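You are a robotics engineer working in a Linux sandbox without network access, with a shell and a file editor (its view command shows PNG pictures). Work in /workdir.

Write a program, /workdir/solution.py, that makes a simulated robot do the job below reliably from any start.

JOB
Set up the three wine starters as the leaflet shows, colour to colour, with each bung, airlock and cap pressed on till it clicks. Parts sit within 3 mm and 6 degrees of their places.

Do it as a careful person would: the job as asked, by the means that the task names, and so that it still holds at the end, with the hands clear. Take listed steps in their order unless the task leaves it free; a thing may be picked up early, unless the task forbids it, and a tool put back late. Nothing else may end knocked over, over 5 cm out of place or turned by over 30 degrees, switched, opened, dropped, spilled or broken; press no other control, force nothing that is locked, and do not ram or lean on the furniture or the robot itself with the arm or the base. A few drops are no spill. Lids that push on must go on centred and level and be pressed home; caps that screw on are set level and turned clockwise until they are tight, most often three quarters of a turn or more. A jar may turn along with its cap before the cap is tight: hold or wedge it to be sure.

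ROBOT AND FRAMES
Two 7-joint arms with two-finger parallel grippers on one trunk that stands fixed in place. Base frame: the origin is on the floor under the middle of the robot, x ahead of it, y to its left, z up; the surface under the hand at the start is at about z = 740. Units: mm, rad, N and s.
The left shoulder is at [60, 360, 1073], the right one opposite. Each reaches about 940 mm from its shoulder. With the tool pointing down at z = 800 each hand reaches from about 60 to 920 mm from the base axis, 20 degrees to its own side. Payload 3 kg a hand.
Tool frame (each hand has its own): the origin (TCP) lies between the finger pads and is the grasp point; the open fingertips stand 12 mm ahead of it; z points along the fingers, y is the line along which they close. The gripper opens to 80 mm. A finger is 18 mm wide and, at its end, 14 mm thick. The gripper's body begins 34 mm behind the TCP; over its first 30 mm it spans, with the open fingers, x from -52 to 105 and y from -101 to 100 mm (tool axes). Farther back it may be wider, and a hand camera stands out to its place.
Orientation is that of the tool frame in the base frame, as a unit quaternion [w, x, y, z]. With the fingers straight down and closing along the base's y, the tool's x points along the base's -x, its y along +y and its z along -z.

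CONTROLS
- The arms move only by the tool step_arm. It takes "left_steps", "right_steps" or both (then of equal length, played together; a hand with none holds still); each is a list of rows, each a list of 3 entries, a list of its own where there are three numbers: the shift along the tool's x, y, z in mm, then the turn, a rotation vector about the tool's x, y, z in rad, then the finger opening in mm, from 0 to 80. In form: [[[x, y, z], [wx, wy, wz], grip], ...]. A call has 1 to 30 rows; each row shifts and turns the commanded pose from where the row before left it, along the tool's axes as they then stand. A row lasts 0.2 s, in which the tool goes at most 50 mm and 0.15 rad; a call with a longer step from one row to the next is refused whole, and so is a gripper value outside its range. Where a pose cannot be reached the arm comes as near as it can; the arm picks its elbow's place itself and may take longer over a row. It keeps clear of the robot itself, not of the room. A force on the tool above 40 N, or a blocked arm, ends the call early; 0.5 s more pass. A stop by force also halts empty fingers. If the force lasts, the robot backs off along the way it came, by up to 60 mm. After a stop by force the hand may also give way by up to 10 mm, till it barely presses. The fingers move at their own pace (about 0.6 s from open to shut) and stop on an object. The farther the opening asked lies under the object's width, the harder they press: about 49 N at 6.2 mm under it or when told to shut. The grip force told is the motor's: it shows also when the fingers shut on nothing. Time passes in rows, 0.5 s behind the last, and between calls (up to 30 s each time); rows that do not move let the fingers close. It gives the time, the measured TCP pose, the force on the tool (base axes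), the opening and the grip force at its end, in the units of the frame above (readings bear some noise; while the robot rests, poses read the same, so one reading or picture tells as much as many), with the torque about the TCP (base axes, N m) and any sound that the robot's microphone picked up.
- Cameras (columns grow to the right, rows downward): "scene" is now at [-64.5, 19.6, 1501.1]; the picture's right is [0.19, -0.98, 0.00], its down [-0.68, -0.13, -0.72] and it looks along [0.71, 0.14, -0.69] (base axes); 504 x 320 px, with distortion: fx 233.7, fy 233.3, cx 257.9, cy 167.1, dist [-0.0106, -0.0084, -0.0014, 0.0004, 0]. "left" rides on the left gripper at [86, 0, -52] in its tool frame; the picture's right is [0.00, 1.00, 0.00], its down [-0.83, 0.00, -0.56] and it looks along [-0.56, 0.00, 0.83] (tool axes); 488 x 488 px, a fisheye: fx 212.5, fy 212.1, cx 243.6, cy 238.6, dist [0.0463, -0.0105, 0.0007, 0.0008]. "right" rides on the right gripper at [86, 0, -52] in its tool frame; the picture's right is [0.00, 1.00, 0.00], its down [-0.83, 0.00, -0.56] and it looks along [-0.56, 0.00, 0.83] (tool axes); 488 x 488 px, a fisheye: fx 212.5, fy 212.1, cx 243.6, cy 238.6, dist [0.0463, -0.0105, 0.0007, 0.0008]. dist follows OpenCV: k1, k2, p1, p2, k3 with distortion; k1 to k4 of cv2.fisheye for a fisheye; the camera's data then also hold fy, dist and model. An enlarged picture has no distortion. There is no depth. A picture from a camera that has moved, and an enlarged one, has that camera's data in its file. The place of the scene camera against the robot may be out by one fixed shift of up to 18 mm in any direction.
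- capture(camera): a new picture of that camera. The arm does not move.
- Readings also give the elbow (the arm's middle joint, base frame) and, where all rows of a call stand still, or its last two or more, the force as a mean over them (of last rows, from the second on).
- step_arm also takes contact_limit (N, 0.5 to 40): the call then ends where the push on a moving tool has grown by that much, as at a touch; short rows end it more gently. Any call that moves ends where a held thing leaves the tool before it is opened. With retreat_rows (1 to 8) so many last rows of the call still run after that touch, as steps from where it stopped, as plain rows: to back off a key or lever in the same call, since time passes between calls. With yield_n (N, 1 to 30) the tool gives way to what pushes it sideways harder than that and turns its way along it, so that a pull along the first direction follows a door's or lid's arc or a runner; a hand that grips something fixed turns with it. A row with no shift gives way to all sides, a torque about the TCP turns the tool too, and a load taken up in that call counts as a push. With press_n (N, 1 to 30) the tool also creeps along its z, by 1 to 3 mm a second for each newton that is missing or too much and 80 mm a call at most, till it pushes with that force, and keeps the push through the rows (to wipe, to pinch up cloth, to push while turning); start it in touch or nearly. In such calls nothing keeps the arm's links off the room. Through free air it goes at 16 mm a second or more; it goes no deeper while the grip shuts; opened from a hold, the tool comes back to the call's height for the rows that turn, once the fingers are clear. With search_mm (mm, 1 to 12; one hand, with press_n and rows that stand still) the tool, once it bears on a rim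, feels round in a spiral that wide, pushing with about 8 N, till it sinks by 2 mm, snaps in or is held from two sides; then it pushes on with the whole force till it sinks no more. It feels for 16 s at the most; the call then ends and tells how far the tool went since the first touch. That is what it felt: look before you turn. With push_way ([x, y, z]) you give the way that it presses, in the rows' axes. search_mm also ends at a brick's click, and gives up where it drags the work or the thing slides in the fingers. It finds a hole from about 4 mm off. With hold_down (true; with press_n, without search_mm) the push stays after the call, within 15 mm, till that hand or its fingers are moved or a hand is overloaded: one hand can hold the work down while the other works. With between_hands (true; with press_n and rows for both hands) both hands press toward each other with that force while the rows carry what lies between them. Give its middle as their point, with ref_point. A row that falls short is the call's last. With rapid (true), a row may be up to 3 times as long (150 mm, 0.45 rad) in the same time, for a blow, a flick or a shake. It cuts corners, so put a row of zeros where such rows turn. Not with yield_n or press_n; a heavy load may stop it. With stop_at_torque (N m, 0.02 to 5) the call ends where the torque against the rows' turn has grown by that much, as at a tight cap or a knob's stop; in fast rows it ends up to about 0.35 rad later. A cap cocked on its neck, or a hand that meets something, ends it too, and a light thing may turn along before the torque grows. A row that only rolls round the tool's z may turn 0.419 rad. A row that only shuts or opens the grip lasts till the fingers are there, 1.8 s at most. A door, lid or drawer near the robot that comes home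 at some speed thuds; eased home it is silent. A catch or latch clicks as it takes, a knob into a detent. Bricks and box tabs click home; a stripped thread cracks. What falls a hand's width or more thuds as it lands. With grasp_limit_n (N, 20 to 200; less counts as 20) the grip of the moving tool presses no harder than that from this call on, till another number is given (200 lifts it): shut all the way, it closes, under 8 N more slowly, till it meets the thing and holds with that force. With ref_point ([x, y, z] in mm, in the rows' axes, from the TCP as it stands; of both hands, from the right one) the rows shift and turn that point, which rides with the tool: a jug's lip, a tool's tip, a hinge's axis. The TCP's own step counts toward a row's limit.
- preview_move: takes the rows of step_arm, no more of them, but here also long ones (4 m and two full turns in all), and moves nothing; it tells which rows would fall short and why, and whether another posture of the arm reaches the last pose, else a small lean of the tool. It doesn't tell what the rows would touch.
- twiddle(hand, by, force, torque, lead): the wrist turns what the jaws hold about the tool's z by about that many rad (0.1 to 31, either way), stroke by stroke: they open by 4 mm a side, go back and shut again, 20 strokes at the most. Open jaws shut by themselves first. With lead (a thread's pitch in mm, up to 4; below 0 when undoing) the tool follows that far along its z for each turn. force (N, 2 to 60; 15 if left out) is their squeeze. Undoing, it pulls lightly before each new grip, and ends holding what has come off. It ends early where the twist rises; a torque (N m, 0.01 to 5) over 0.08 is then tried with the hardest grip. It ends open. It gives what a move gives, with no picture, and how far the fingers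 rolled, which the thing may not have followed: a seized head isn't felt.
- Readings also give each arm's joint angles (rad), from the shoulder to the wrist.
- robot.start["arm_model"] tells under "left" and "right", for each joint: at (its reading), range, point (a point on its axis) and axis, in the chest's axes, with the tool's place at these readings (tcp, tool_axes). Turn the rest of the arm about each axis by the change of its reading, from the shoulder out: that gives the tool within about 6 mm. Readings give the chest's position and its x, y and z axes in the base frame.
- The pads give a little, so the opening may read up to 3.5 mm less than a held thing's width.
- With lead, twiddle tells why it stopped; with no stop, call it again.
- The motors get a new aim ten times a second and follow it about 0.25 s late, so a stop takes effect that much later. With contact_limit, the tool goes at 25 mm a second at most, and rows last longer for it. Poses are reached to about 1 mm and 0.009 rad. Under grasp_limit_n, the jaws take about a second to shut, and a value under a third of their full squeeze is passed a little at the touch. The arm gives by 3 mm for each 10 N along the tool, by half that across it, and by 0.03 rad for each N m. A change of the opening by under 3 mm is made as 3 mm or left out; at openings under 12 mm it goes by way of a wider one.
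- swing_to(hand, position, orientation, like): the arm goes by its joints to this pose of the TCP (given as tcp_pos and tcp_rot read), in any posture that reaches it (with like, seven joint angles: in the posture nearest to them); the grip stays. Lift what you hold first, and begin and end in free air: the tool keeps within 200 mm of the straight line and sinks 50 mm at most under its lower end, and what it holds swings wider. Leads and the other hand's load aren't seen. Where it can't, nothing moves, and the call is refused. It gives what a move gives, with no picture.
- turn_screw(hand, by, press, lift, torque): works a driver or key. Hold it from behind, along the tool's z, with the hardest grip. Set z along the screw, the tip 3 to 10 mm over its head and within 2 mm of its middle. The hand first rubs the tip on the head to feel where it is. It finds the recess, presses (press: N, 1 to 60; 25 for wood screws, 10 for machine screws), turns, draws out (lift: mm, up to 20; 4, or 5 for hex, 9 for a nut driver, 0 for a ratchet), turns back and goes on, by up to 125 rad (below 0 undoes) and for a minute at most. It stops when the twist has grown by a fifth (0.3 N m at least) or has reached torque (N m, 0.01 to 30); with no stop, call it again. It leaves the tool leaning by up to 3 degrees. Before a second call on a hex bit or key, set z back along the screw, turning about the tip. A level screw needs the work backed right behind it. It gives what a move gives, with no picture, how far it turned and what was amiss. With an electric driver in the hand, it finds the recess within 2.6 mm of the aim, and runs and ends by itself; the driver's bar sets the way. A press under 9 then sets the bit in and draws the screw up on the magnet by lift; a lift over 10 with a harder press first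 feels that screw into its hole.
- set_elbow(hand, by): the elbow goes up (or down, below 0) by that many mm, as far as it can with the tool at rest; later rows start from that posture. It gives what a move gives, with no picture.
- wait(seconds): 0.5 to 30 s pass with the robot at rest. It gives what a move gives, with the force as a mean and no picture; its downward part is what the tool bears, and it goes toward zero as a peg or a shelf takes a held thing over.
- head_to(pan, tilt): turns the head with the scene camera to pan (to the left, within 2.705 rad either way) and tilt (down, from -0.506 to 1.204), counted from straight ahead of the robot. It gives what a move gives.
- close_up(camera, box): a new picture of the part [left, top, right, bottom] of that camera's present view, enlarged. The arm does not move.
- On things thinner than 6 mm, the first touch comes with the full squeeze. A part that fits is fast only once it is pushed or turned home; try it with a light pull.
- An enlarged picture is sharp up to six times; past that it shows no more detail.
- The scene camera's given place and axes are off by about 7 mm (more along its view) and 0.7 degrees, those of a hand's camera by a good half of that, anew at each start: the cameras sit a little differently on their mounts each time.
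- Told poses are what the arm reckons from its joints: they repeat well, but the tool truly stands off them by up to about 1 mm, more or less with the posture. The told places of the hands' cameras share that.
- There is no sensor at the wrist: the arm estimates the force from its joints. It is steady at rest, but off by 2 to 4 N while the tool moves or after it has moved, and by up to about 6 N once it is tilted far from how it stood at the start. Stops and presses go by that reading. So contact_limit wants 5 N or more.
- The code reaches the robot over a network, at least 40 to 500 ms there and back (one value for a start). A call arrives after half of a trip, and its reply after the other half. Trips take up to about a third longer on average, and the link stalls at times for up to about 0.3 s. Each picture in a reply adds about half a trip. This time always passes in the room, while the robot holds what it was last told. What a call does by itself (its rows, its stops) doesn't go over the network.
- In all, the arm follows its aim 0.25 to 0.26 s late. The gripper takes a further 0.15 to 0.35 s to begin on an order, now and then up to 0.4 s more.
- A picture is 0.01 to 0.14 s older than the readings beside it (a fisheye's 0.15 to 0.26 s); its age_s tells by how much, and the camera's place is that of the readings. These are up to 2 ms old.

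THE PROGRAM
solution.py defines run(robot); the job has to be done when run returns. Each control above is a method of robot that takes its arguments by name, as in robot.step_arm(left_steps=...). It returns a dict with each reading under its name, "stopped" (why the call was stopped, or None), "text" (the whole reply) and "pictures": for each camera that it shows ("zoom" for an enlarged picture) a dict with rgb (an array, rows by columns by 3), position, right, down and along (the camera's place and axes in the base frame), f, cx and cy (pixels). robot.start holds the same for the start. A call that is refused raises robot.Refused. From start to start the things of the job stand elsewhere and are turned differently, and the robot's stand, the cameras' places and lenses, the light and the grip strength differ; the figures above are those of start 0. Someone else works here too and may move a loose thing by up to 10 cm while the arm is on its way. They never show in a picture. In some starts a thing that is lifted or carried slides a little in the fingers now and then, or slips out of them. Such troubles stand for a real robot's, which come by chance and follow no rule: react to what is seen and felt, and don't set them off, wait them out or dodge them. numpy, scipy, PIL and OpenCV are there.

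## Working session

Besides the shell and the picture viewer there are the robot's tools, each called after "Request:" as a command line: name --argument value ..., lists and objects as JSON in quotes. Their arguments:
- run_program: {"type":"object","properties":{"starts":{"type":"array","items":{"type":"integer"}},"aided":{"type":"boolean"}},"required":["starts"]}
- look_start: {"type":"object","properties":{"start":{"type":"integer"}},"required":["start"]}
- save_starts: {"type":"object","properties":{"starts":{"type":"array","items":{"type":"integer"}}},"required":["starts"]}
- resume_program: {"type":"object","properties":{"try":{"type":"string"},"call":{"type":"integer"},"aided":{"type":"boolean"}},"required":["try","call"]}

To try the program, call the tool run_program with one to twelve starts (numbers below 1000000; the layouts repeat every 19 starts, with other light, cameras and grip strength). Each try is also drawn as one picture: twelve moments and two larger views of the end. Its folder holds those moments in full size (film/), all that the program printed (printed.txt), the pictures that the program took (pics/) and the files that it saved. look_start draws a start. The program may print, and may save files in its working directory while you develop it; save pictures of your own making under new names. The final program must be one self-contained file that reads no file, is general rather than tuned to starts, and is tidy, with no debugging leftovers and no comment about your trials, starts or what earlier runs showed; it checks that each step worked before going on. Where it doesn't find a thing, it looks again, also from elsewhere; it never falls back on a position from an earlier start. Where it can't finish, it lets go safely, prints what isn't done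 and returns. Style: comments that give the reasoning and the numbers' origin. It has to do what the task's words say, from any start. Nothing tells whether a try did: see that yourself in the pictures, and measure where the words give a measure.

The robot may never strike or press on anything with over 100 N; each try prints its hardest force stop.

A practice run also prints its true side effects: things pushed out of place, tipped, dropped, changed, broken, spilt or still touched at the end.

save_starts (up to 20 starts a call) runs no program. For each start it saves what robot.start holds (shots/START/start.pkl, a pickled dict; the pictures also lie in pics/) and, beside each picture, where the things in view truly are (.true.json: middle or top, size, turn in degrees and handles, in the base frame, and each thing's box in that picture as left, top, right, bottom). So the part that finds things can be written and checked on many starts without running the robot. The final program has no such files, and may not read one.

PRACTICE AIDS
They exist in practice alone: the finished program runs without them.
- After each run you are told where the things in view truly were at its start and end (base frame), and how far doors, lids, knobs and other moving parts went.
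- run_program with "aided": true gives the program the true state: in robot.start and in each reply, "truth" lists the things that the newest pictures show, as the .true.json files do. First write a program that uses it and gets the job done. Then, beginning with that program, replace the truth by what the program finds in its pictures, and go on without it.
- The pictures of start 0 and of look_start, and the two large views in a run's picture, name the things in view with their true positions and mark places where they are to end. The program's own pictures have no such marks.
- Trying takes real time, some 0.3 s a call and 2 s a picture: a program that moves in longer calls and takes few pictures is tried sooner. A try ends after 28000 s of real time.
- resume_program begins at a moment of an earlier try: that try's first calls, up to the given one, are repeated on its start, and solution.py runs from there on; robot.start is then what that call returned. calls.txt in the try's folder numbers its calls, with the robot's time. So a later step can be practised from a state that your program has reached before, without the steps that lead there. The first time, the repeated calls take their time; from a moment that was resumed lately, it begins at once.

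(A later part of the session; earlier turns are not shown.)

```bash
cd /workdir; ls -la . src dev; cat src/a_things.py
```

```text
.:
total 48
drwxr-xr-x  8 agent agent 4096 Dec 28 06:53 .
drwxr-xr-x 22 root  root  4096 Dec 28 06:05 ..
drwxr-xr-x  2 agent agent 4096 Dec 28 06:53 dev
-rw-r--r--  1 agent agent  624 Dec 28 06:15 mont.py
drwxr-xr-x  2 agent agent 4096 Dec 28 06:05 pics
drwxr-xr-x  8 agent agent 4096 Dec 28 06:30 runs
drwxr-xr-x 40 agent agent 4096 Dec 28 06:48 shots
-rw-r--r--  1 agent agent 6995 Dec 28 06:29 solution.py
drwxr-xr-x  2 agent agent 4096 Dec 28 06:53 src
drwxr-xr-x  3 agent agent 4096 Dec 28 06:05 start0
-rw-r--r--  1 agent agent  834 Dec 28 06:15 truth.py

dev:
total 60
drwxr-xr-x 2 agent agent 4096 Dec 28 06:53 .
drwxr-xr-x 8 agent agent 4096 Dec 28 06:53 ..
-rw-r--r-- 1 agent agent 3750 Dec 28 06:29 base.py
-rw-r--r-- 1 agent agent 1619 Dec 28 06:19 e1.py
-rw-r--r-- 1 agent agent 1736 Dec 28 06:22 e2.py
-rw-r--r-- 1 agent agent 3245 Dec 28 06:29 e3.py
-rw-r--r-- 1 agent agent  313 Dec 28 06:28 io_.py
-rw-r--r-- 1 agent agent 1302 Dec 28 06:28 m1.py
-rw-r--r-- 1 agent agent 2255 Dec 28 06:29 m2.py
-rw-r--r-- 1 agent agent  429 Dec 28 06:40 m3.py
-rw-r--r-- 1 agent agent  629 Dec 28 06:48 m4.py
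-rw-r--r-- 1 agent agent  958 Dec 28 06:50 m5.py
-rw-r--r-- 1 agent agent 1726 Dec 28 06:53 t_cal.py
-rw-r--r-- 1 agent agent 5121 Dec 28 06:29 vis0.py

src:
total 40
drwxr-xr-x 2 agent agent  4096 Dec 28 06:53 .
drwxr-xr-x 8 agent agent  4096 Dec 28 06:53 ..
-rw-r--r-- 1 agent agent 12239 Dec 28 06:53 a_things.py
-rw-r--r-- 1 agent agent 18026 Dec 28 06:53 b_vision.py
"""Sets up the three wine starters as the leaflet shows.

The leaflet's order is: bottles into the rings of the warming block, bungs into the
bottles, airlocks into the bungs, caps onto the airlocks, all colour to colour, and
last the thermometer into the block's steel pocket.

All parts are solids of revolution. They are found and measured by fitting their
known outlines to the pictures of the hand cameras, whose mounts are calibrated
first on the block's three rings. Every part is looked at just before it is taken,
and again in the fingers, together with its place, just before it goes in.

Units are mm, rad and N. Part sizes were measured in enlarged pictures.
"""
from dataclasses import dataclass

import cv2
import numpy as np
from scipy.ndimage import gaussian_filter1d
from scipy.spatial.transform import Rotation

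COLOURS = ("red", "yellow", "blue")
UP = np.array([0.0, 0.0, 1.0])
TABLE = 740.0                            # height of the table top, from the job's description
WORK_AREA = (200.0, 980.0, 800.0)        # least x, greatest x, greatest |y| that a hand can get near


class Trouble(Exception):
    """A step did not work."""


# ----------------------------------------------------------------------------- geometry

def norm(v):
    return np.linalg.norm(v, axis=-1)


def unit(v):
    v = np.asarray(v, float)
    return v / np.maximum(norm(v), 1e-9)[..., None]


def rot(vector):
    return Rotation.from_rotvec(vector).as_matrix()


def rotvec(matrix):
    return Rotation.from_matrix(matrix).as_rotvec()


def wrap(angle):
    return (angle + np.pi) % (2 * np.pi) - np.pi


def frame(yaw, lean=0.0):
    """Axes whose z leans from the vertical towards the compass direction yaw."""
    return Rotation.from_euler("ZY", np.stack(np.broadcast_arrays(yaw, lean), -1)).as_matrix()


def at_height(point, z):
    return np.array([point[0], point[1], z])


def in_work_area(points):
    x, y = points[..., 0], points[..., 1]
    return (x > WORK_AREA[0]) & (x < WORK_AREA[1]) & (np.abs(y) < WORK_AREA[2])


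# ----------------------------------------------------------------------------- the things

# What a surface looks like: the part's own colour, something else, maybe coloured
# (wine, or colour behind glass), bare steel. Clear glass is left out of the outlines.
COLOURED, PLAIN, UNSURE, STEEL = range(4)


@dataclass(eq=False)
class Kind:
    """A kind of part. Heights count along its axis, from its lower end as it is fitted."""
    name: str
    profile: list            # (radius, height, look of the strip that ends here)
    hull: list               # (radius, from, to): cylinders for the hand to keep clear of
    found_at: float = 0.0    # height over the table at which it waits
    seat: float = 0.0        # height over the table when it is home
    entry: float = 0.0       # how far it goes into its place
    width: float = 0.0       # diameter where it is gripped
    band: tuple = ()         # from, to: where the pads may lie
    leans: tuple = ()        # angles from upright in which it can rest on the table

    def __post_init__(self):
        pairs = list(zip(self.profile, self.profile[1:]))
        self.strips = np.array([[*a[:2], *b[:2]] for a, b in pairs], float)
        self.looks = np.array([b[2] for _, b in pairs])
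        self.height = max(top for _, _, top in self.hull)
        self.radius = max(radius for radius, _, _ in self.hull)
        self.rims = np.array(sorted({p[:2] for p in self.profile if p[0] > 0}), float)

    def rest_height(self, lean):
        """Height of the lower end over the surface on which the part rests."""
        return float(np.max(self.rims[:, 0] * np.sin(lean) - self.rims[:, 1] * np.cos(lean)))


RING = Kind(
    "ring",
    [(35, 0), (35, 15.5, COLOURED), (32.2, 15.5, COLOURED), (29.2, 12.5, COLOURED), (29.2, 0, COLOURED),
     (0, 0, PLAIN)],
    hull=[(35, 0, 16)], found_at=24)
POCKET = Kind(
    "pocket",
    [(9, 0), (9, 36, STEEL), (5.3, 36, STEEL), (3, 33.5, STEEL), (3, 0, PLAIN)],
    hull=[(9, 0, 36)], found_at=24)
BOTTLE = Kind(
    "bottle",
    [(0, 0), (26.5, 0, UNSURE), (26.5, 26, UNSURE), (28.2, 26, COLOURED), (28.2, 30, COLOURED),
     (28.2, 53, PLAIN), (28.2, 62, COLOURED), (26.5, 62, UNSURE), (26.5, 70, UNSURE), (25, 73, PLAIN),
     (0, 73, PLAIN)],
    hull=[(28.5, 0, 85), (23, 85, 95), (16.5, 95, 120)],
    seat=24, entry=16, width=32, band=(99, 120), leans=(0.0,))
BUNG = Kind(
    "bung",
    [(4.3, 0), (8, 0, COLOURED), (11.5, 9, COLOURED), (11.5, 14, COLOURED), (17, 14, COLOURED),
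     (18, 15, COLOURED), (18, 25.5, COLOURED), (16.5, 27, COLOURED), (5.5, 27, COLOURED),
     (4.3, 25.5, COLOURED), (4.3, 0, UNSURE)],
    hull=[(11.5, 0, 14), (18, 14, 27)],
    found_at=26, seat=130, entry=14, width=36, band=(14, 27), leans=(0.0, 1.1, np.pi / 2, np.pi))
AIRLOCK = Kind(
    "airlock",
    [(0, 0), (2.2, 0, COLOURED), (4, 6, COLOURED), (4, 20, COLOURED), (9, 20, COLOURED), (15, 26, COLOURED),
     (15, 36, COLOURED), (13, 36, UNSURE), (13, 58, PLAIN), (0, 58, PLAIN)],
    hull=[(4, 0, 20), (15, 20, 78)],
    found_at=20, seat=137, entry=20, width=30, band=(46, 78), leans=(np.pi / 2, np.pi))
CAP = Kind(
    "cap",
    [(0, 11), (15.5, 11, COLOURED), (15.5, 0, COLOURED), (18.1, 0, COLOURED), (18.1, 14.5, COLOURED),
     (16.6, 16, COLOURED), (0, 16, COLOURED)],
    hull=[(18.5, 0, 16)],
    seat=204, entry=11, width=36, band=(0, 16), leans=(0.0, np.pi / 2, np.pi))
THERMOMETER = Kind(
    "thermometer",
    [(0, 0), (1, 0, STEEL), (2.4, 4, STEEL), (2.4, 34, STEEL), (16, 34, STEEL), (18, 36, STEEL),
     (18, 48, STEEL), (0, 48, STEEL)],
    hull=[(2.5, 0, 34), (18, 34, 48)],
    seat=26, entry=34, width=36, band=(34, 48), leans=(1.15, np.pi / 2, np.pi))
STACK = (BOTTLE, BUNG, AIRLOCK, CAP)


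class Body:
    """A part at a place: p is its lower end, the third column of R its axis."""

    def __init__(self, kind, colour, p, R=None):
        self.kind, self.colour = kind, colour
        self.p = np.array(p, float)
        self.R = np.eye(3) if R is None else R

    def __str__(self):
        return f"{self.colour} {self.kind.name}" if self.colour else self.kind.name

    @property
    def axis(self):
        return self.R[:, 2]

    @property
    def lean(self):
        return float(np.arccos(np.clip(self.axis[2], -1, 1)))

    @property
    def middle(self):
        return self.point(self.kind.height / 2)

    @property
    def size(self):
        """Radius of a ball about the middle that holds the part."""
        return np.hypot(self.kind.radius, self.kind.height / 2)

    def point(self, height):
        return self.p + height * self.axis

    def copy(self):
        return Body(self.kind, self.colour, self.p, self.R)

    def skin(self):
        """Points on the rims of the hull."""
        a = np.linspace(0, 2 * np.pi, 12, endpoint=False)
        local = [np.c_[r * np.cos(a), r * np.sin(a), np.full(12, z)] for r, *ends in self.kind.hull for z in ends]
        return np.vstack(local) @ self.R.T + self.p

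    def gap(self, points):
        """Distance of points from the hull, below 0 inside it."""
        q = (points - self.p) @ self.R
        r, z = np.hypot(q[..., 0], q[..., 1]), q[..., 2]
        gaps = []
        for radius, low, high in self.kind.hull:
            a, b = r - radius, np.maximum(low - z, z - high)
            gaps.append(np.hypot(np.maximum(a, 0), np.maximum(b, 0)) + np.minimum(np.maximum(a, b), 0))
        return np.min(gaps, 0)

    def hit(self, eye, rays):
        """For each ray: the distance to the first strip that it meets, and that strip's number."""
        r0, z0, r1, z1 = self.kind.strips.T[:, :, None]
        o = eye - self.p
        oz, dz = o @ self.axis, rays @ self.axis
        A, B, C = 1 - dz * dz, rays @ o - oz * dz, o @ o - oz * oz     # radius^2 = A t^2 + 2 B t + C
        flat = z0 == z1
        slope = (r1 - r0) / np.where(flat, 1, z1 - z0)
        r_eye = r0 + slope * (oz - z0)
        a, b, c = A - (slope * dz) ** 2, B - slope * r_eye * dz, C - r_eye ** 2
        first = np.full(a.shape, np.inf)
        with np.errstate(all="ignore"):
            root = np.sqrt(b * b - a * c)
            for t in ((-b - root) / a, (-b + root) / a):
                z = oz + t * dz
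                first = np.where(~flat & (t > 0) & (t < first) & ((z - z0) * (z - z1) <= 0), t, first)
            t = (z0 - oz) / dz
            r = np.sqrt(A * t * t + 2 * B * t + C)
            first = np.where(flat & (t > 0) & ((r - r0) * (r - r1) <= 0), t, first)
        return first.min(0), first.argmin(0)


class Box:
    """A box about its middle; it hides things and is in the hand's way."""
    colour = None

    def __init__(self, middle, half, R=None):
        self.middle, self.half = np.array(middle, float), np.array(half, float)
        self.R = np.eye(3) if R is None else R
        self.size = norm(self.half)

    def placed(self, p, R):
        return Box(p + R @ self.middle, self.half, R @ self.R)

    def skin(self, spacing):
        """Points on the faces, about spacing apart."""
        grid = np.stack(np.meshgrid(*[np.linspace(-1, 1, int(np.ceil(2 * h / spacing)) + 1) for h in self.half]), -1)
        grid = grid.reshape(-1, 3)
        return (grid[np.abs(grid).max(1) == 1] * self.half) @ self.R.T + self.middle

    def gap(self, points):
        q = np.abs((points - self.middle) @ self.R) - self.half
        return norm(np.maximum(q, 0)) + np.minimum(q.max(-1), 0)

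    def hit(self, eye, rays):
        o, d = (eye - self.middle) @ self.R, rays @ self.R
        with np.errstate(all="ignore"):
            t0, t1 = (-self.half - o) / d, (self.half - o) / d
        near, far = np.minimum(t0, t1).max(-1), np.maximum(t0, t1).min(-1)
        return np.where((near < far) & (near > 0), near, np.inf), None


class WarmingBlock:
    """The block with its rings and pocket. Its x runs from the red ring to the blue one."""
    PITCH = 85.0
    POCKET_AT = np.array([146.0, -18.0, 0.0])      # from the yellow ring
    PLATE = Box((20, 0, -12), (149, 48, 12))

    def __init__(self, p, yaw):
        self.rings = {c: Body(RING, c, p) for c in COLOURS}
        self.pocket = Body(POCKET, None, p)
        self.place(p, yaw)

    def place(self, p, yaw):
        """p is the middle of the yellow ring's floor."""
        self.p, self.yaw, R = np.array(p, float), yaw, frame(yaw)
        for step, ring in zip((-1, 0, 1), self.rings.values()):
            ring.p, ring.R = self.p + step * self.PITCH * R[:, 0], R
        self.pocket.p, self.pocket.R = self.p + R @ self.POCKET_AT, R
        self.plate = self.PLATE.placed(self.p, R)

    def things(self):
        return [self.plate, self.pocket, *self.rings.values()]


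def draining_block(bungs, airlocks):
    """The draining block, from the two rows that stand in it: 55 mm apart, centred 26 mm off its middle."""
    rows = [np.array([b.p[:2] for b in row]) for row in (bungs, airlocks)]
    along = np.linalg.svd(np.vstack([row - row.mean(0) for row in rows]))[2][0]
    apart = rows[1].mean(0) - rows[0].mean(0)
    along = along * np.sign(along[0] * apart[1] - along[1] * apart[0])
    middle = np.vstack(rows).mean(0) + 26 * along
    return Box((*middle, TABLE + 20), (100, 50, 20), frame(np.arctan2(along[1], along[0])))


LEAFLET_WIDTH, LEAFLET_LENGTH, LEAFLET_LEAN = 420.0, 297.0, 0.47      # an A3 card that leans back


def leaflet(foot, yaw):
    """The leaflet as a slab behind its face; foot is the middle of its lower edge, yaw the way to its back."""
    slab = Box((20, 0, LEAFLET_LENGTH / 2), (20, LEAFLET_WIDTH / 2, LEAFLET_LENGTH / 2))
    return slab.placed(at_height(foot, TABLE), frame(yaw, LEAFLET_LEAN))


# The gripper in the tool frame: the sizes given for it, split into boxes as it shows in pictures.
PALM = Box((0, 0, -68), (22, 103, 34))
BACK_BOX = Box((-37, 0, -65), (16, 19, 21))
CAMERA_BOX = Box((89.5, 0, -66), (13, 14, 13), frame(0.0, -0.597))


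def finger_boxes(opening):
    """Each finger: its pad, and the part that slants outward from there to the palm."""
    boxes = []
    for side in (-1, 1):
        boxes.append(Box((0, side * (opening / 2 + 7), 2), (9, 7, 10)))
        boxes.append(Box((0, side * (opening / 2 + 15.5), -19), (10.5, 7, 14), rot([side * 0.5, 0, 0])))
    return boxes
```

```bash
cd /workdir; cat src/b_vision.py; cat dev/t_cal.py; cat dev/io_.py; cat truth.py; cat mont.py
```

```text
# ----------------------------------------------------------------------------- pictures

TABLE_RGB = np.array([180.0, 168.0, 140.0])      # the table's wood in neutral light


class View:
    """A hand camera's picture with its geometry."""

    def __init__(self, picture, gain, mount, hand_pose, opening):
        axes = np.array([picture["right"], picture["down"], picture["along"]]).T
        self.told = np.array(picture["position"], float), Rotation.from_matrix(axes).as_matrix()
        self.f = np.array([picture["f"], picture.get("fy", picture["f"])])
        self.centre = np.array([picture["cx"], picture["cy"]])
        self.lens = [*picture["dist"][::-1], 1] if picture.get("model") == "fisheye" else None
        self.rgb = cv2.GaussianBlur(picture["rgb"].astype(np.float32), (0, 0), 0.7) * np.float32(gain)
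        self.shape = np.array(self.rgb.shape[1::-1])
        self.hand = [box.placed(*hand_pose) for box in (PALM, *finger_boxes(opening))]
        self.masks = {}
        self.remount(mount)

    def remount(self, mount):
        """mount: the shift and turn from the camera's told place to its true one, in its own axes."""
        self.eye, self.R = self.told[0] + self.told[1] @ mount[:3], self.told[1] @ rot(mount[3:])

    def project(self, points):
        q = (points - self.eye) @ self.R
        if self.lens is None:
            return q[..., :2] / np.maximum(q[..., 2:], 1e-3) * self.f + self.centre
        r = np.maximum(np.hypot(q[..., 0], q[..., 1]), 1e-9)
        angle = np.arctan2(r, q[..., 2])
        return q[..., :2] * (angle * np.polyval(self.lens, angle ** 2) / r)[..., None] * self.f + self.centre

    def rays(self, pixels):
        xy = (pixels - self.centre) / self.f
        if self.lens is None:
            return unit(np.concatenate([xy, np.ones_like(xy[..., :1])], -1)) @ self.R.T
        angle = r = np.maximum(norm(xy), 1e-9)[..., None]
        for _ in range(5):
            angle = r / np.polyval(self.lens, angle ** 2)
        return np.concatenate([xy / r * np.sin(angle), np.cos(angle)], -1) @ self.R.T

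    def on_plane(self, pixels, z):
        rays = self.rays(pixels)
        return self.eye + rays * ((z - self.eye[2]) / np.minimum(rays[..., 2], -1e-3))[..., None]

    def shows(self, pixels):
        """Which pixels lie in the picture, and for a fisheye within its circle."""
        inside = ((pixels > 3) & (pixels < self.shape - 4)).all(-1)
        return inside if self.lens is None else inside & (norm(pixels - self.shape / 2) < self.shape[0] / 2 - 5)

    def pixel_size(self, point):
        """How many mm one pixel covers at that point."""
        offset = point - self.eye
        side = unit(np.cross(offset, self.R[:, 1]))
        return 1 / max(norm(self.project(point + side) - self.project(point)), 1e-3)

    def sample(self, pixels, image=None):
        """The picture, or an image of its size, at an array of rows by columns of pixel places."""
        pixels = pixels.astype(np.float32)
        return cv2.remap(self.rgb if image is None else image, pixels[..., 0], pixels[..., 1],
                         cv2.INTER_LINEAR, borderMode=cv2.BORDER_REPLICATE)

    def mask(self, colour):
        if colour not in self.masks:
            self.masks[colour] = chroma(self.rgb, colour)[1]
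        return self.masks[colour]

    def cast(self, pixels, things):
        """For each pixel: the distance to the first of things or of the hand, its number, and the strip met."""
        rays = self.rays(pixels)
        distance, which, strip = np.full(len(rays), np.inf), np.full(len(rays), -1), np.full(len(rays), -1)
        for number, thing in enumerate([*things, *self.hand]):
            offset = thing.middle - self.eye
            near = np.flatnonzero(offset @ offset - (rays @ offset) ** 2 < thing.size ** 2)
            if len(near):
                d, s = thing.hit(self.eye, rays[near])
                closer = d < distance[near]
                distance[near[closer]], which[near[closer]] = d[closer], number
                strip[near[closer]] = -1 if s is None else s[closer]
        return distance, which, strip

    def may_be_coloured(self, pixels, things, colour):
        """Where one of things shows that colour, or may."""
        _, which, strip = self.cast(pixels, things)
        out = np.zeros(len(pixels), bool)
        for number, thing in enumerate(things):
            if thing.colour == colour:
                out |= (which == number) & (thing.kind.looks[strip * (which == number)] != PLAIN)
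        return out


def chroma(rgb, colour):
    """How much of a colour there is: in grey levels, for placing edges, and as a share from 0 to 1.

    The painted parts reach 0.7 to 0.9 of their brightest channel. The table reaches about 0.1 in
    red and 0.25 in yellow, more in its shadows, so yellow needs the higher threshold.
    """
    r, g, b = rgb[..., 0], rgb[..., 1], rgb[..., 2]
    if colour == "red":
        level, low = r - np.maximum(g, b), 0.3
    elif colour == "blue":
        level, low = np.minimum(b - r, 1.6 * (b - g)), 0.3
    else:
        level, low = np.minimum(r, 1.25 * g) - b - 2 * np.maximum(0.65 * r - g, 0), 0.42
    return level, np.clip((level / (rgb.max(-1) + 8) - low) / 0.25, 0, 1)


def table_grid(spacing):
    x, y = np.meshgrid(np.arange(WORK_AREA[0], WORK_AREA[1], spacing),
                       np.arange(-WORK_AREA[2], WORK_AREA[2], spacing), indexing="ij")
    return np.stack([x, y, np.full(x.shape, TABLE)], -1)


def white_balance(view):
    """Channel gains that give the table, which fills most of the view below the camera, its usual tint."""
    grid = table_grid(10)
    pixels = view.project(grid)
    below = view.shows(pixels) & (norm(grid[..., :2] - view.eye[:2] - [80, 0]) < 250)
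    gain = TABLE_RGB / np.median(view.sample(pixels)[below], 0)
    return gain / gain.mean()


# ----------------------------------------------------------------------------- measuring by edges

def outline(body, view, others):
    """Points of the body at which the picture must show an edge, with the edge's normal in the picture.

    For a painted part these are the borders of its colour, with the normal pointing out of it.
    """
    kind, spacing = body.kind, max(1.5, 2 * view.pixel_size(body.middle))
    points, tangents = [], []
    for r, z in kind.rims:
        a = np.linspace(0, 2 * np.pi, max(8, int(2 * np.pi * r / spacing)), endpoint=False)
        points.append(np.c_[r * np.cos(a), r * np.sin(a), np.full(len(a), z)])
        tangents.append(np.c_[-np.sin(a), np.cos(a), np.zeros(len(a))])
    eye = (view.eye - body.p) @ body.R
    for r0, z0, r1, z1 in kind.strips[np.abs(kind.strips[:, 3] - kind.strips[:, 1]) > 2]:
        cosine = (r0 + (r1 - r0) / (z1 - z0) * (eye[2] - z0)) / max(np.hypot(*eye[:2]), 1e-6)
        count = max(1, int(abs(z1 - z0) / spacing))
        for side in (-1, 1) if abs(cosine) < 1 else ():      # the two lines along which the sight grazes the strip
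            a = np.arctan2(eye[1], eye[0]) + side * np.arccos(cosine)
            start, end = (np.array([r * np.cos(a), r * np.sin(a), z]) for r, z in ((r0, z0), (r1, z1)))
            points.append(start + (np.arange(count)[:, None] + 0.5) / count * (end - start))
            tangents.append(np.tile(unit(end - start), (count, 1)))
    points, tangents = np.vstack(points) @ body.R.T + body.p, np.vstack(tangents) @ body.R.T
    pixels = view.project(points)
    along = unit(view.project(points + 0.05 * tangents) - pixels)
    normals = np.c_[-along[:, 1], along[:, 0]]
    keep = view.shows(pixels)
    points, pixels, normals = points[keep], pixels[keep], normals[keep]

    things = [body, *others]
    (d0, w0, s0), (d1, w1, s1) = (view.cast(pixels + side * 0.03 * normals, things) for side in (-1, 1))
    s0, s1 = np.where(w0 == 0, s0, -1), np.where(w1 == 0, s1, -1)
    if body.colour is None:
        keep = (s0 != s1) & (np.minimum(d0, d1) > norm(points - view.eye) - 3)
    else:
        in0, in1 = ((s >= 0) & (kind.looks[s] == COLOURED) for s in (s0, s1))
        normals[in1] *= -1
        keep = in0 != in1
        keep[keep] = ~view.may_be_coloured(pixels[keep] + 0.5 * normals[keep], things, body.colour)
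    return points[keep], normals[keep]


def find_edges(view, points, normals, colour, reach):
    """Looks for each edge along its normal, reach pixels either way. Gives its pixel and whether it was there."""
    pixels, rows = view.project(points), np.arange(len(points))
    half = int(2 * reach) + 6
    steps = np.arange(-half, half + 1) / 2
    line = pixels[:, None] + steps[None, :, None] * normals[:, None]
    sideways = (normals @ [[0, 1], [-1, 0]])[:, None]
    rgb = np.mean([view.sample(line + k * sideways) for k in (-1, 0, 1)], 0)
    steps = steps[6:-6]
    if colour is None:
        # Steel mirrors its surroundings, so any step will do, and the nearest clear one is taken.
        slope = norm(gaussian_filter1d(np.log(rgb + 20), 1.5, axis=1, order=1))[:, 6:-6]
        peak = (slope >= np.roll(slope, 1, 1)) & (slope >= np.roll(slope, -1, 1))
        score, least = peak * np.tanh(slope / 0.02) * np.exp(-(steps / reach) ** 2), 0.15
    else:
        level, share = chroma(rgb, colour)
        slope = -gaussian_filter1d(level, 1.5, axis=1, order=1)[:, 6:-6]
        drop = share[:, :-12] - share[:, 12:]
        score, least = slope * drop * (drop > 0.35), 0.5
    best = np.clip(score.argmax(1), 1, len(steps) - 2)
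    a, b, c = (slope[rows, best + k] for k in (-1, 0, 1))
    offset = steps[best] + np.clip(0.25 * (a - c) / np.minimum(a - 2 * b + c, -1e-9), -0.5, 0.5)
    return pixels + offset[:, None] * normals, score[rows, best] > least


def refine(apply, sigma, bodies, views, scene, reaches):
    """Fits the numbers x, from which apply(x) places the bodies or mounts the cameras, to the edges seen.

    sigma is how far each number is expected to stray from 0; reaches are the mm searched in each round.
    Gives the share of the expected edge points that were found in place, and the number expected.
    """
    sigma = np.asarray(sigma, float)
    x = np.zeros(len(sigma))
    for reach in reaches:
        apply(x)
        marks, expected = [], 0
        for view in views:
            for body in bodies:
                points, normals = outline(body, view, [t for t in (*bodies, *scene) if t is not body])
                if len(points):
                    mm = view.pixel_size(body.middle)
                    seen, ok = find_edges(view, points, normals, body.colour, max(reach / mm, 2))
                    marks.append((view, body, (points[ok] - body.p) @ body.R, normals[ok], seen[ok], mm))
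                    expected += len(points)
        if sum(len(mark[2]) for mark in marks) < 12:
            apply(np.zeros(len(sigma)))
            return 0.0, expected

        def misses(numbers):
            apply(numbers)
            return np.concatenate([((v.project(local @ b.R.T + b.p) - seen) * normals).sum(1) * mm
                                   for v, b, local, normals, seen, mm in marks])

        # A miss counts less and less beyond a pixel, or beyond a quarter of the reach while that is wide.
        scale = np.concatenate([np.full(len(mark[2]), max(mark[5], reach / 4, 0.3)) for mark in marks])
        miss = misses(x)
        slopes = np.array([(misses(x + 0.01 * step) - miss) * 100 for step in np.diag(sigma)]).T
        change = np.zeros(len(x))
        for _ in range(6):
            weight = 1 / (1 + ((miss + slopes @ change) / scale) ** 2) / np.maximum(2 * scale, 0.8) ** 2
            change = -np.linalg.solve(slopes.T * weight @ slopes + np.eye(len(x)),
                                      slopes.T * weight @ miss + x / sigma)
        x = x + change * sigma
    return float((np.abs(misses(x)) < 2 * scale).sum() / expected), expected


def fit(bodies, views, scene, shift, turn=(0, 0, 0), axes=np.eye(3), pivot=None, reaches=(7, 4, 2, 1.2)):
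    """Moves the bodies together onto their edges.

    shift and turn tell how far they may have moved along and about axes, at the pivot; 0 holds them there.
    """
    before = [body.copy() for body in bodies]
    pivot = bodies[0].middle if pivot is None else pivot
    sigma = np.r_[shift, turn]

    def apply(x):
        move = np.zeros(6)
        move[sigma > 0] = x
        R = rot(axes @ move[3:])
        for body, old in zip(bodies, before):
            body.p, body.R = pivot + R @ (old.p - pivot) + axes @ move[:3], R @ old.R

    return refine(apply, sigma[sigma > 0], bodies, views, scene, reaches)


def fit_block(block, views, scene, shift=8.0, calibrate=False):
    """Fits the warming block to its rings; with calibrate, also the mount of the camera that took the views."""
    p, yaw, mount = block.p, block.yaw, np.zeros(6)
    sigma = [shift, shift, shift / 150]
    if calibrate:
        # The mount is told to about 4 mm and 0.4 degrees, the arm's place in each view to under 1 mm.
        sigma += [3.0] * 3 + [0.006] * 3 + [0.05] * (3 * len(views))

    def apply(x):
        block.place(p + [x[0], x[1], 0], yaw + x[2])
        if calibrate:
            mount[:] = x[3:9]
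            for view, slack in zip(views, x[9:].reshape(-1, 3)):
                view.remount(mount + np.r_[slack, 0, 0, 0])

    rings = list(block.rings.values())
    scene = [thing for thing in scene if thing not in rings and thing is not block.plate]
    share, count = refine(apply, sigma, rings, views, scene, (shift, shift, 4, 2, 1.2))
    return share, count, mount


# ----------------------------------------------------------------------------- finding painted things

def stencil(body, view, scene):
    """How the body should show: a grid of pixels round it, 1 where coloured, and where that can be judged."""
    skin = view.project(body.skin())
    margin = 5 / view.pixel_size(body.middle) + 1
    low, high = skin.min(0) - margin, skin.max(0) + margin
    step = max(1.0, (high - low).max() / 36)
    grid = np.stack(np.meshgrid(np.arange(low[0], high[0], step), np.arange(low[1], high[1], step)), -1)
    pixels = grid.reshape(-1, 2)
    distance, strip = body.hit(view.eye, view.rays(pixels))
    looks = np.where(np.isfinite(distance), body.kind.looks[strip], PLAIN)
    hidden = view.cast(pixels, scene)[0] < np.minimum(distance, norm(body.middle - view.eye))
    judged = view.shows(pixels) & (looks != UNSURE) & ~hidden & ~view.may_be_coloured(pixels, scene, body.colour)
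    return grid, step, (looks == COLOURED).reshape(grid.shape[:2]), judged.reshape(grid.shape[:2])


def overlap(body, view, scene, slide=0.0):
    """Common over joint area of the colour expected and the colour seen, or None if too little can be judged.

    With slide, the body is first moved by up to that many mm, at its height, to where it matches best.
    """
    pixel = view.project(body.middle)
    if not view.shows(pixel):
        return None
    grid, step, coloured, judged = stencil(body, view, scene)
    inner = np.float32(coloured & judged)
    if inner.sum() < max(8, 0.45 * coloured.sum()):
        return None
    pad = int(np.ceil(slide / view.pixel_size(body.middle) / step))
    rows, columns = (np.arange(-pad, n + pad) * step for n in grid.shape[:2])
    seen = view.sample(grid[0, 0] + np.stack(np.meshgrid(columns, rows), -1), view.mask(body.colour))
    common = cv2.matchTemplate(seen, inner, cv2.TM_CCORR)
    score = common / (inner.sum() + cv2.matchTemplate(seen, np.float32(judged), cv2.TM_CCORR) - common)
    row, column = np.unravel_index(score.argmax(), score.shape)
    if pad:
        moved = pixel + step * (np.array([column, row]) - pad)
        body.p = body.p + view.on_plane(moved, body.middle[2]) - body.middle
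    return float(score[row, column])


def agreement(body, views, scene):
    """The mean overlap in the better half of the views; the others may have unknown things in the way."""
    scores = sorted((s for s in (overlap(body, view, scene) for view in views) if s is not None), reverse=True)
    return float(np.sum(scores[:(len(scores) + 1) // 2 + 1]) / max((len(scores) + 1) // 2 + 1, 1)
                 if len(scores) > 2 else 0.85 * np.mean(scores or [0]))


def blobs(view, colour):
    """Middles of the patches of a colour, as pixels."""
    _, _, stats, middles = cv2.connectedComponentsWithStats(np.uint8(view.mask(colour) > 0.5))
    return middles[1:][(stats[1:, cv2.CC_STAT_AREA] >= 12) & view.shows(middles[1:])]


def candidates(template, views, scene):
    """Places where the template, moved at its height, fits a patch of its colour, as (agreement, body), best first."""
    found = []
    for view in views:
        for pixel in blobs(view, template.colour):
            body = template.copy()
            body.p = body.p + view.on_plane(pixel, body.middle[2]) - body.middle
            if not in_work_area(body.p) or any(norm(body.p - other.p) < 10 for _, other in found):
                continue
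            overlap(body, view, scene, slide=body.size)
            if (overlap(body, view, scene, slide=8) or 0) > 0.35:
                if all(norm(body.p - other.p) > 5 for _, other in found):
                    found.append((agreement(body, views, scene), body))
    return sorted(found, key=lambda pair: -pair[0])


def find_block(views):
    """The warming block, from three rings in a row, or None."""
    rings = [candidates(Body(RING, c, (0, 0, TABLE + RING.found_at)), views, [])[:4] for c in COLOURS]
    best = (0.0, None)
    for first, second in ((0, 2), (0, 1), (1, 2)):      # any two rings tell where the third must be
        for _, a in rings[first]:
            for _, b in rings[second]:
                step = (b.p - a.p) / (second - first)
                if abs(norm(step) - WarmingBlock.PITCH) < 12:
                    block = WarmingBlock(a.p + (1 - first) * step, np.arctan2(step[1], step[0]))
                    score = np.mean([agreement(ring, views, []) for ring in block.rings.values()])
                    best = max(best, (score, block), key=lambda pair: pair[0])
    return best[1] if best[0] > 0.25 else None


import sys; sys.path[:0]=['dev','.']
exec(open('src/a_things.py').read()+open('src/b_vision.py').read())
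from io_ import *
import time
MC=np.array([[0,1,0],[-.8272,0,-.562],[-.562,0,.8272]]).T
def mk(pic,gain=np.ones(3),mount=np.zeros(6),opening=80):
    Rc=np.array([pic['right'],pic['down'],pic['along']]).T; R=Rc@MC.T
    return View(pic,gain,mount,(pic['position']-R@[86,0,-52],R),opening)
def draw(view,bodies,scene=(),s=2,reach=2):
    im=cv2.resize(np.clip(view.rgb[:,:,::-1],0,255).astype(np.uint8),None,fx=s,fy=s,interpolation=cv2.INTER_CUBIC)
    for b in bodies:
        P,N=outline(b,view,[t for t in (*bodies,*scene) if t is not b])
        if not len(P): continue
        q,ok=find_edges(view,P,N,b.colour,reach)
        for i,u in enumerate(view.project(P)):
            cv2.circle(im,(int((u[0]+.5)*s*4-2),int((u[1]+.5)*s*4-2)),4,(0,255,0) if ok[i] else (255,0,255),-1,shift=2)
    return im
if __name__=='__main__':
    d='runs/006_start0/pics/'
    g=white_balance(mk(loadpic(d+'000_left'))); print(g)
    t=time.time(); blk=find_block([mk(loadpic(d+'000_left'),g),mk(loadpic(d+'000_right'),white_balance(mk(loadpic(d+'000_right'))))]); print(blk.p,np.degrees(blk.yaw),time.time()-t)
    for name,fs in (('zoom',['%03d_zoom'%i for i in (14,17,21,24)]),('zoom3',['%03d_zoom'%i for i in (14,17,21)]),('zoom6',['%03d_zoom'%i for i in (14,17,21,24,28,29)]),('fish',['%03d_left'%i for i in (13,16,20,23)]),('fish3',['%03d_left'%i for i in (0,13,16,20)])):
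        b=WarmingBlock(blk.p,blk.yaw); V=[mk(loadpic(d+f),g) for f in fs]; t=time.time()
        sh,n,m=fit_block(b,V,[],calibrate=True); print(name,round(sh,2),n,m[:3].round(2),m[3:].round(4),b.p.round(2),np.degrees(b.yaw).round(2),round(time.time()-t,1))
import json, cv2, numpy as np, glob
def loadpic(path):
    path=path.replace('.png','').replace('.json','')
    d=json.load(open(path+'.json'))
    for k in ('position','right','down','along','dist'):
        if k in d: d[k]=np.array(d[k],float)
    d['rgb']=cv2.imread(path+'.png')[:,:,::-1].copy()
    return d
import json,pickle,glob
def load(s):
    T={}
    for c in ('scene','left','right'):
        for t in json.load(open(f'shots/{s}/pics/000_{c}.true.json'))['things']:
            T[t['name']]=t
    return T
if __name__=='__main__':
  for s in range(19):
    T=load(s); st=pickle.load(open(f'shots/{s}/start.pkl','rb'))
    print('---',s,st['left_tcp_pos'],st['right_tcp_pos'],st['head pan, tilt'],st['chest position'],len(T))
    print('; '.join(f"{k.replace('starter ','').replace('airlock cap','cap').replace('bottle warming ','')} {[int(x) for x in t['centre']]} y{int(t['yaw'])}"+(f" t{t['tilt']}" if t['tilt'] else '') for k,t in sorted(T.items())))
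  S={}
  for s in range(19):
    for k,t in load(s).items(): S.setdefault(k,set()).add((tuple(t['size']),t['foot_top_z'][0]-load(s)['draining block']['foot_top_z'][0]))
  print(S)
import sys, cv2, numpy as np
def mont(files, out, cols=3, scale=1.0):
    ims=[cv2.imread(f) if isinstance(f,str) else f for f in files]
    ims=[cv2.resize(i,None,fx=scale,fy=scale,interpolation=cv2.INTER_CUBIC if scale>1 else cv2.INTER_AREA) for i in ims]
    h=max(i.shape[0] for i in ims); w=max(i.shape[1] for i in ims)
    rows=(len(ims)+cols-1)//cols
    M=np.zeros((rows*h,cols*w,3),np.uint8)
    for k,i in enumerate(ims):
        M[k//cols*h:k//cols*h+i.shape[0],k%cols*w:k%cols*w+i.shape[1]]=i
    cv2.imwrite(out,M)
if __name__=='__main__':
    mont(sys.argv[4:],sys.argv[1],int(sys.argv[2]),float(sys.argv[3]))
```

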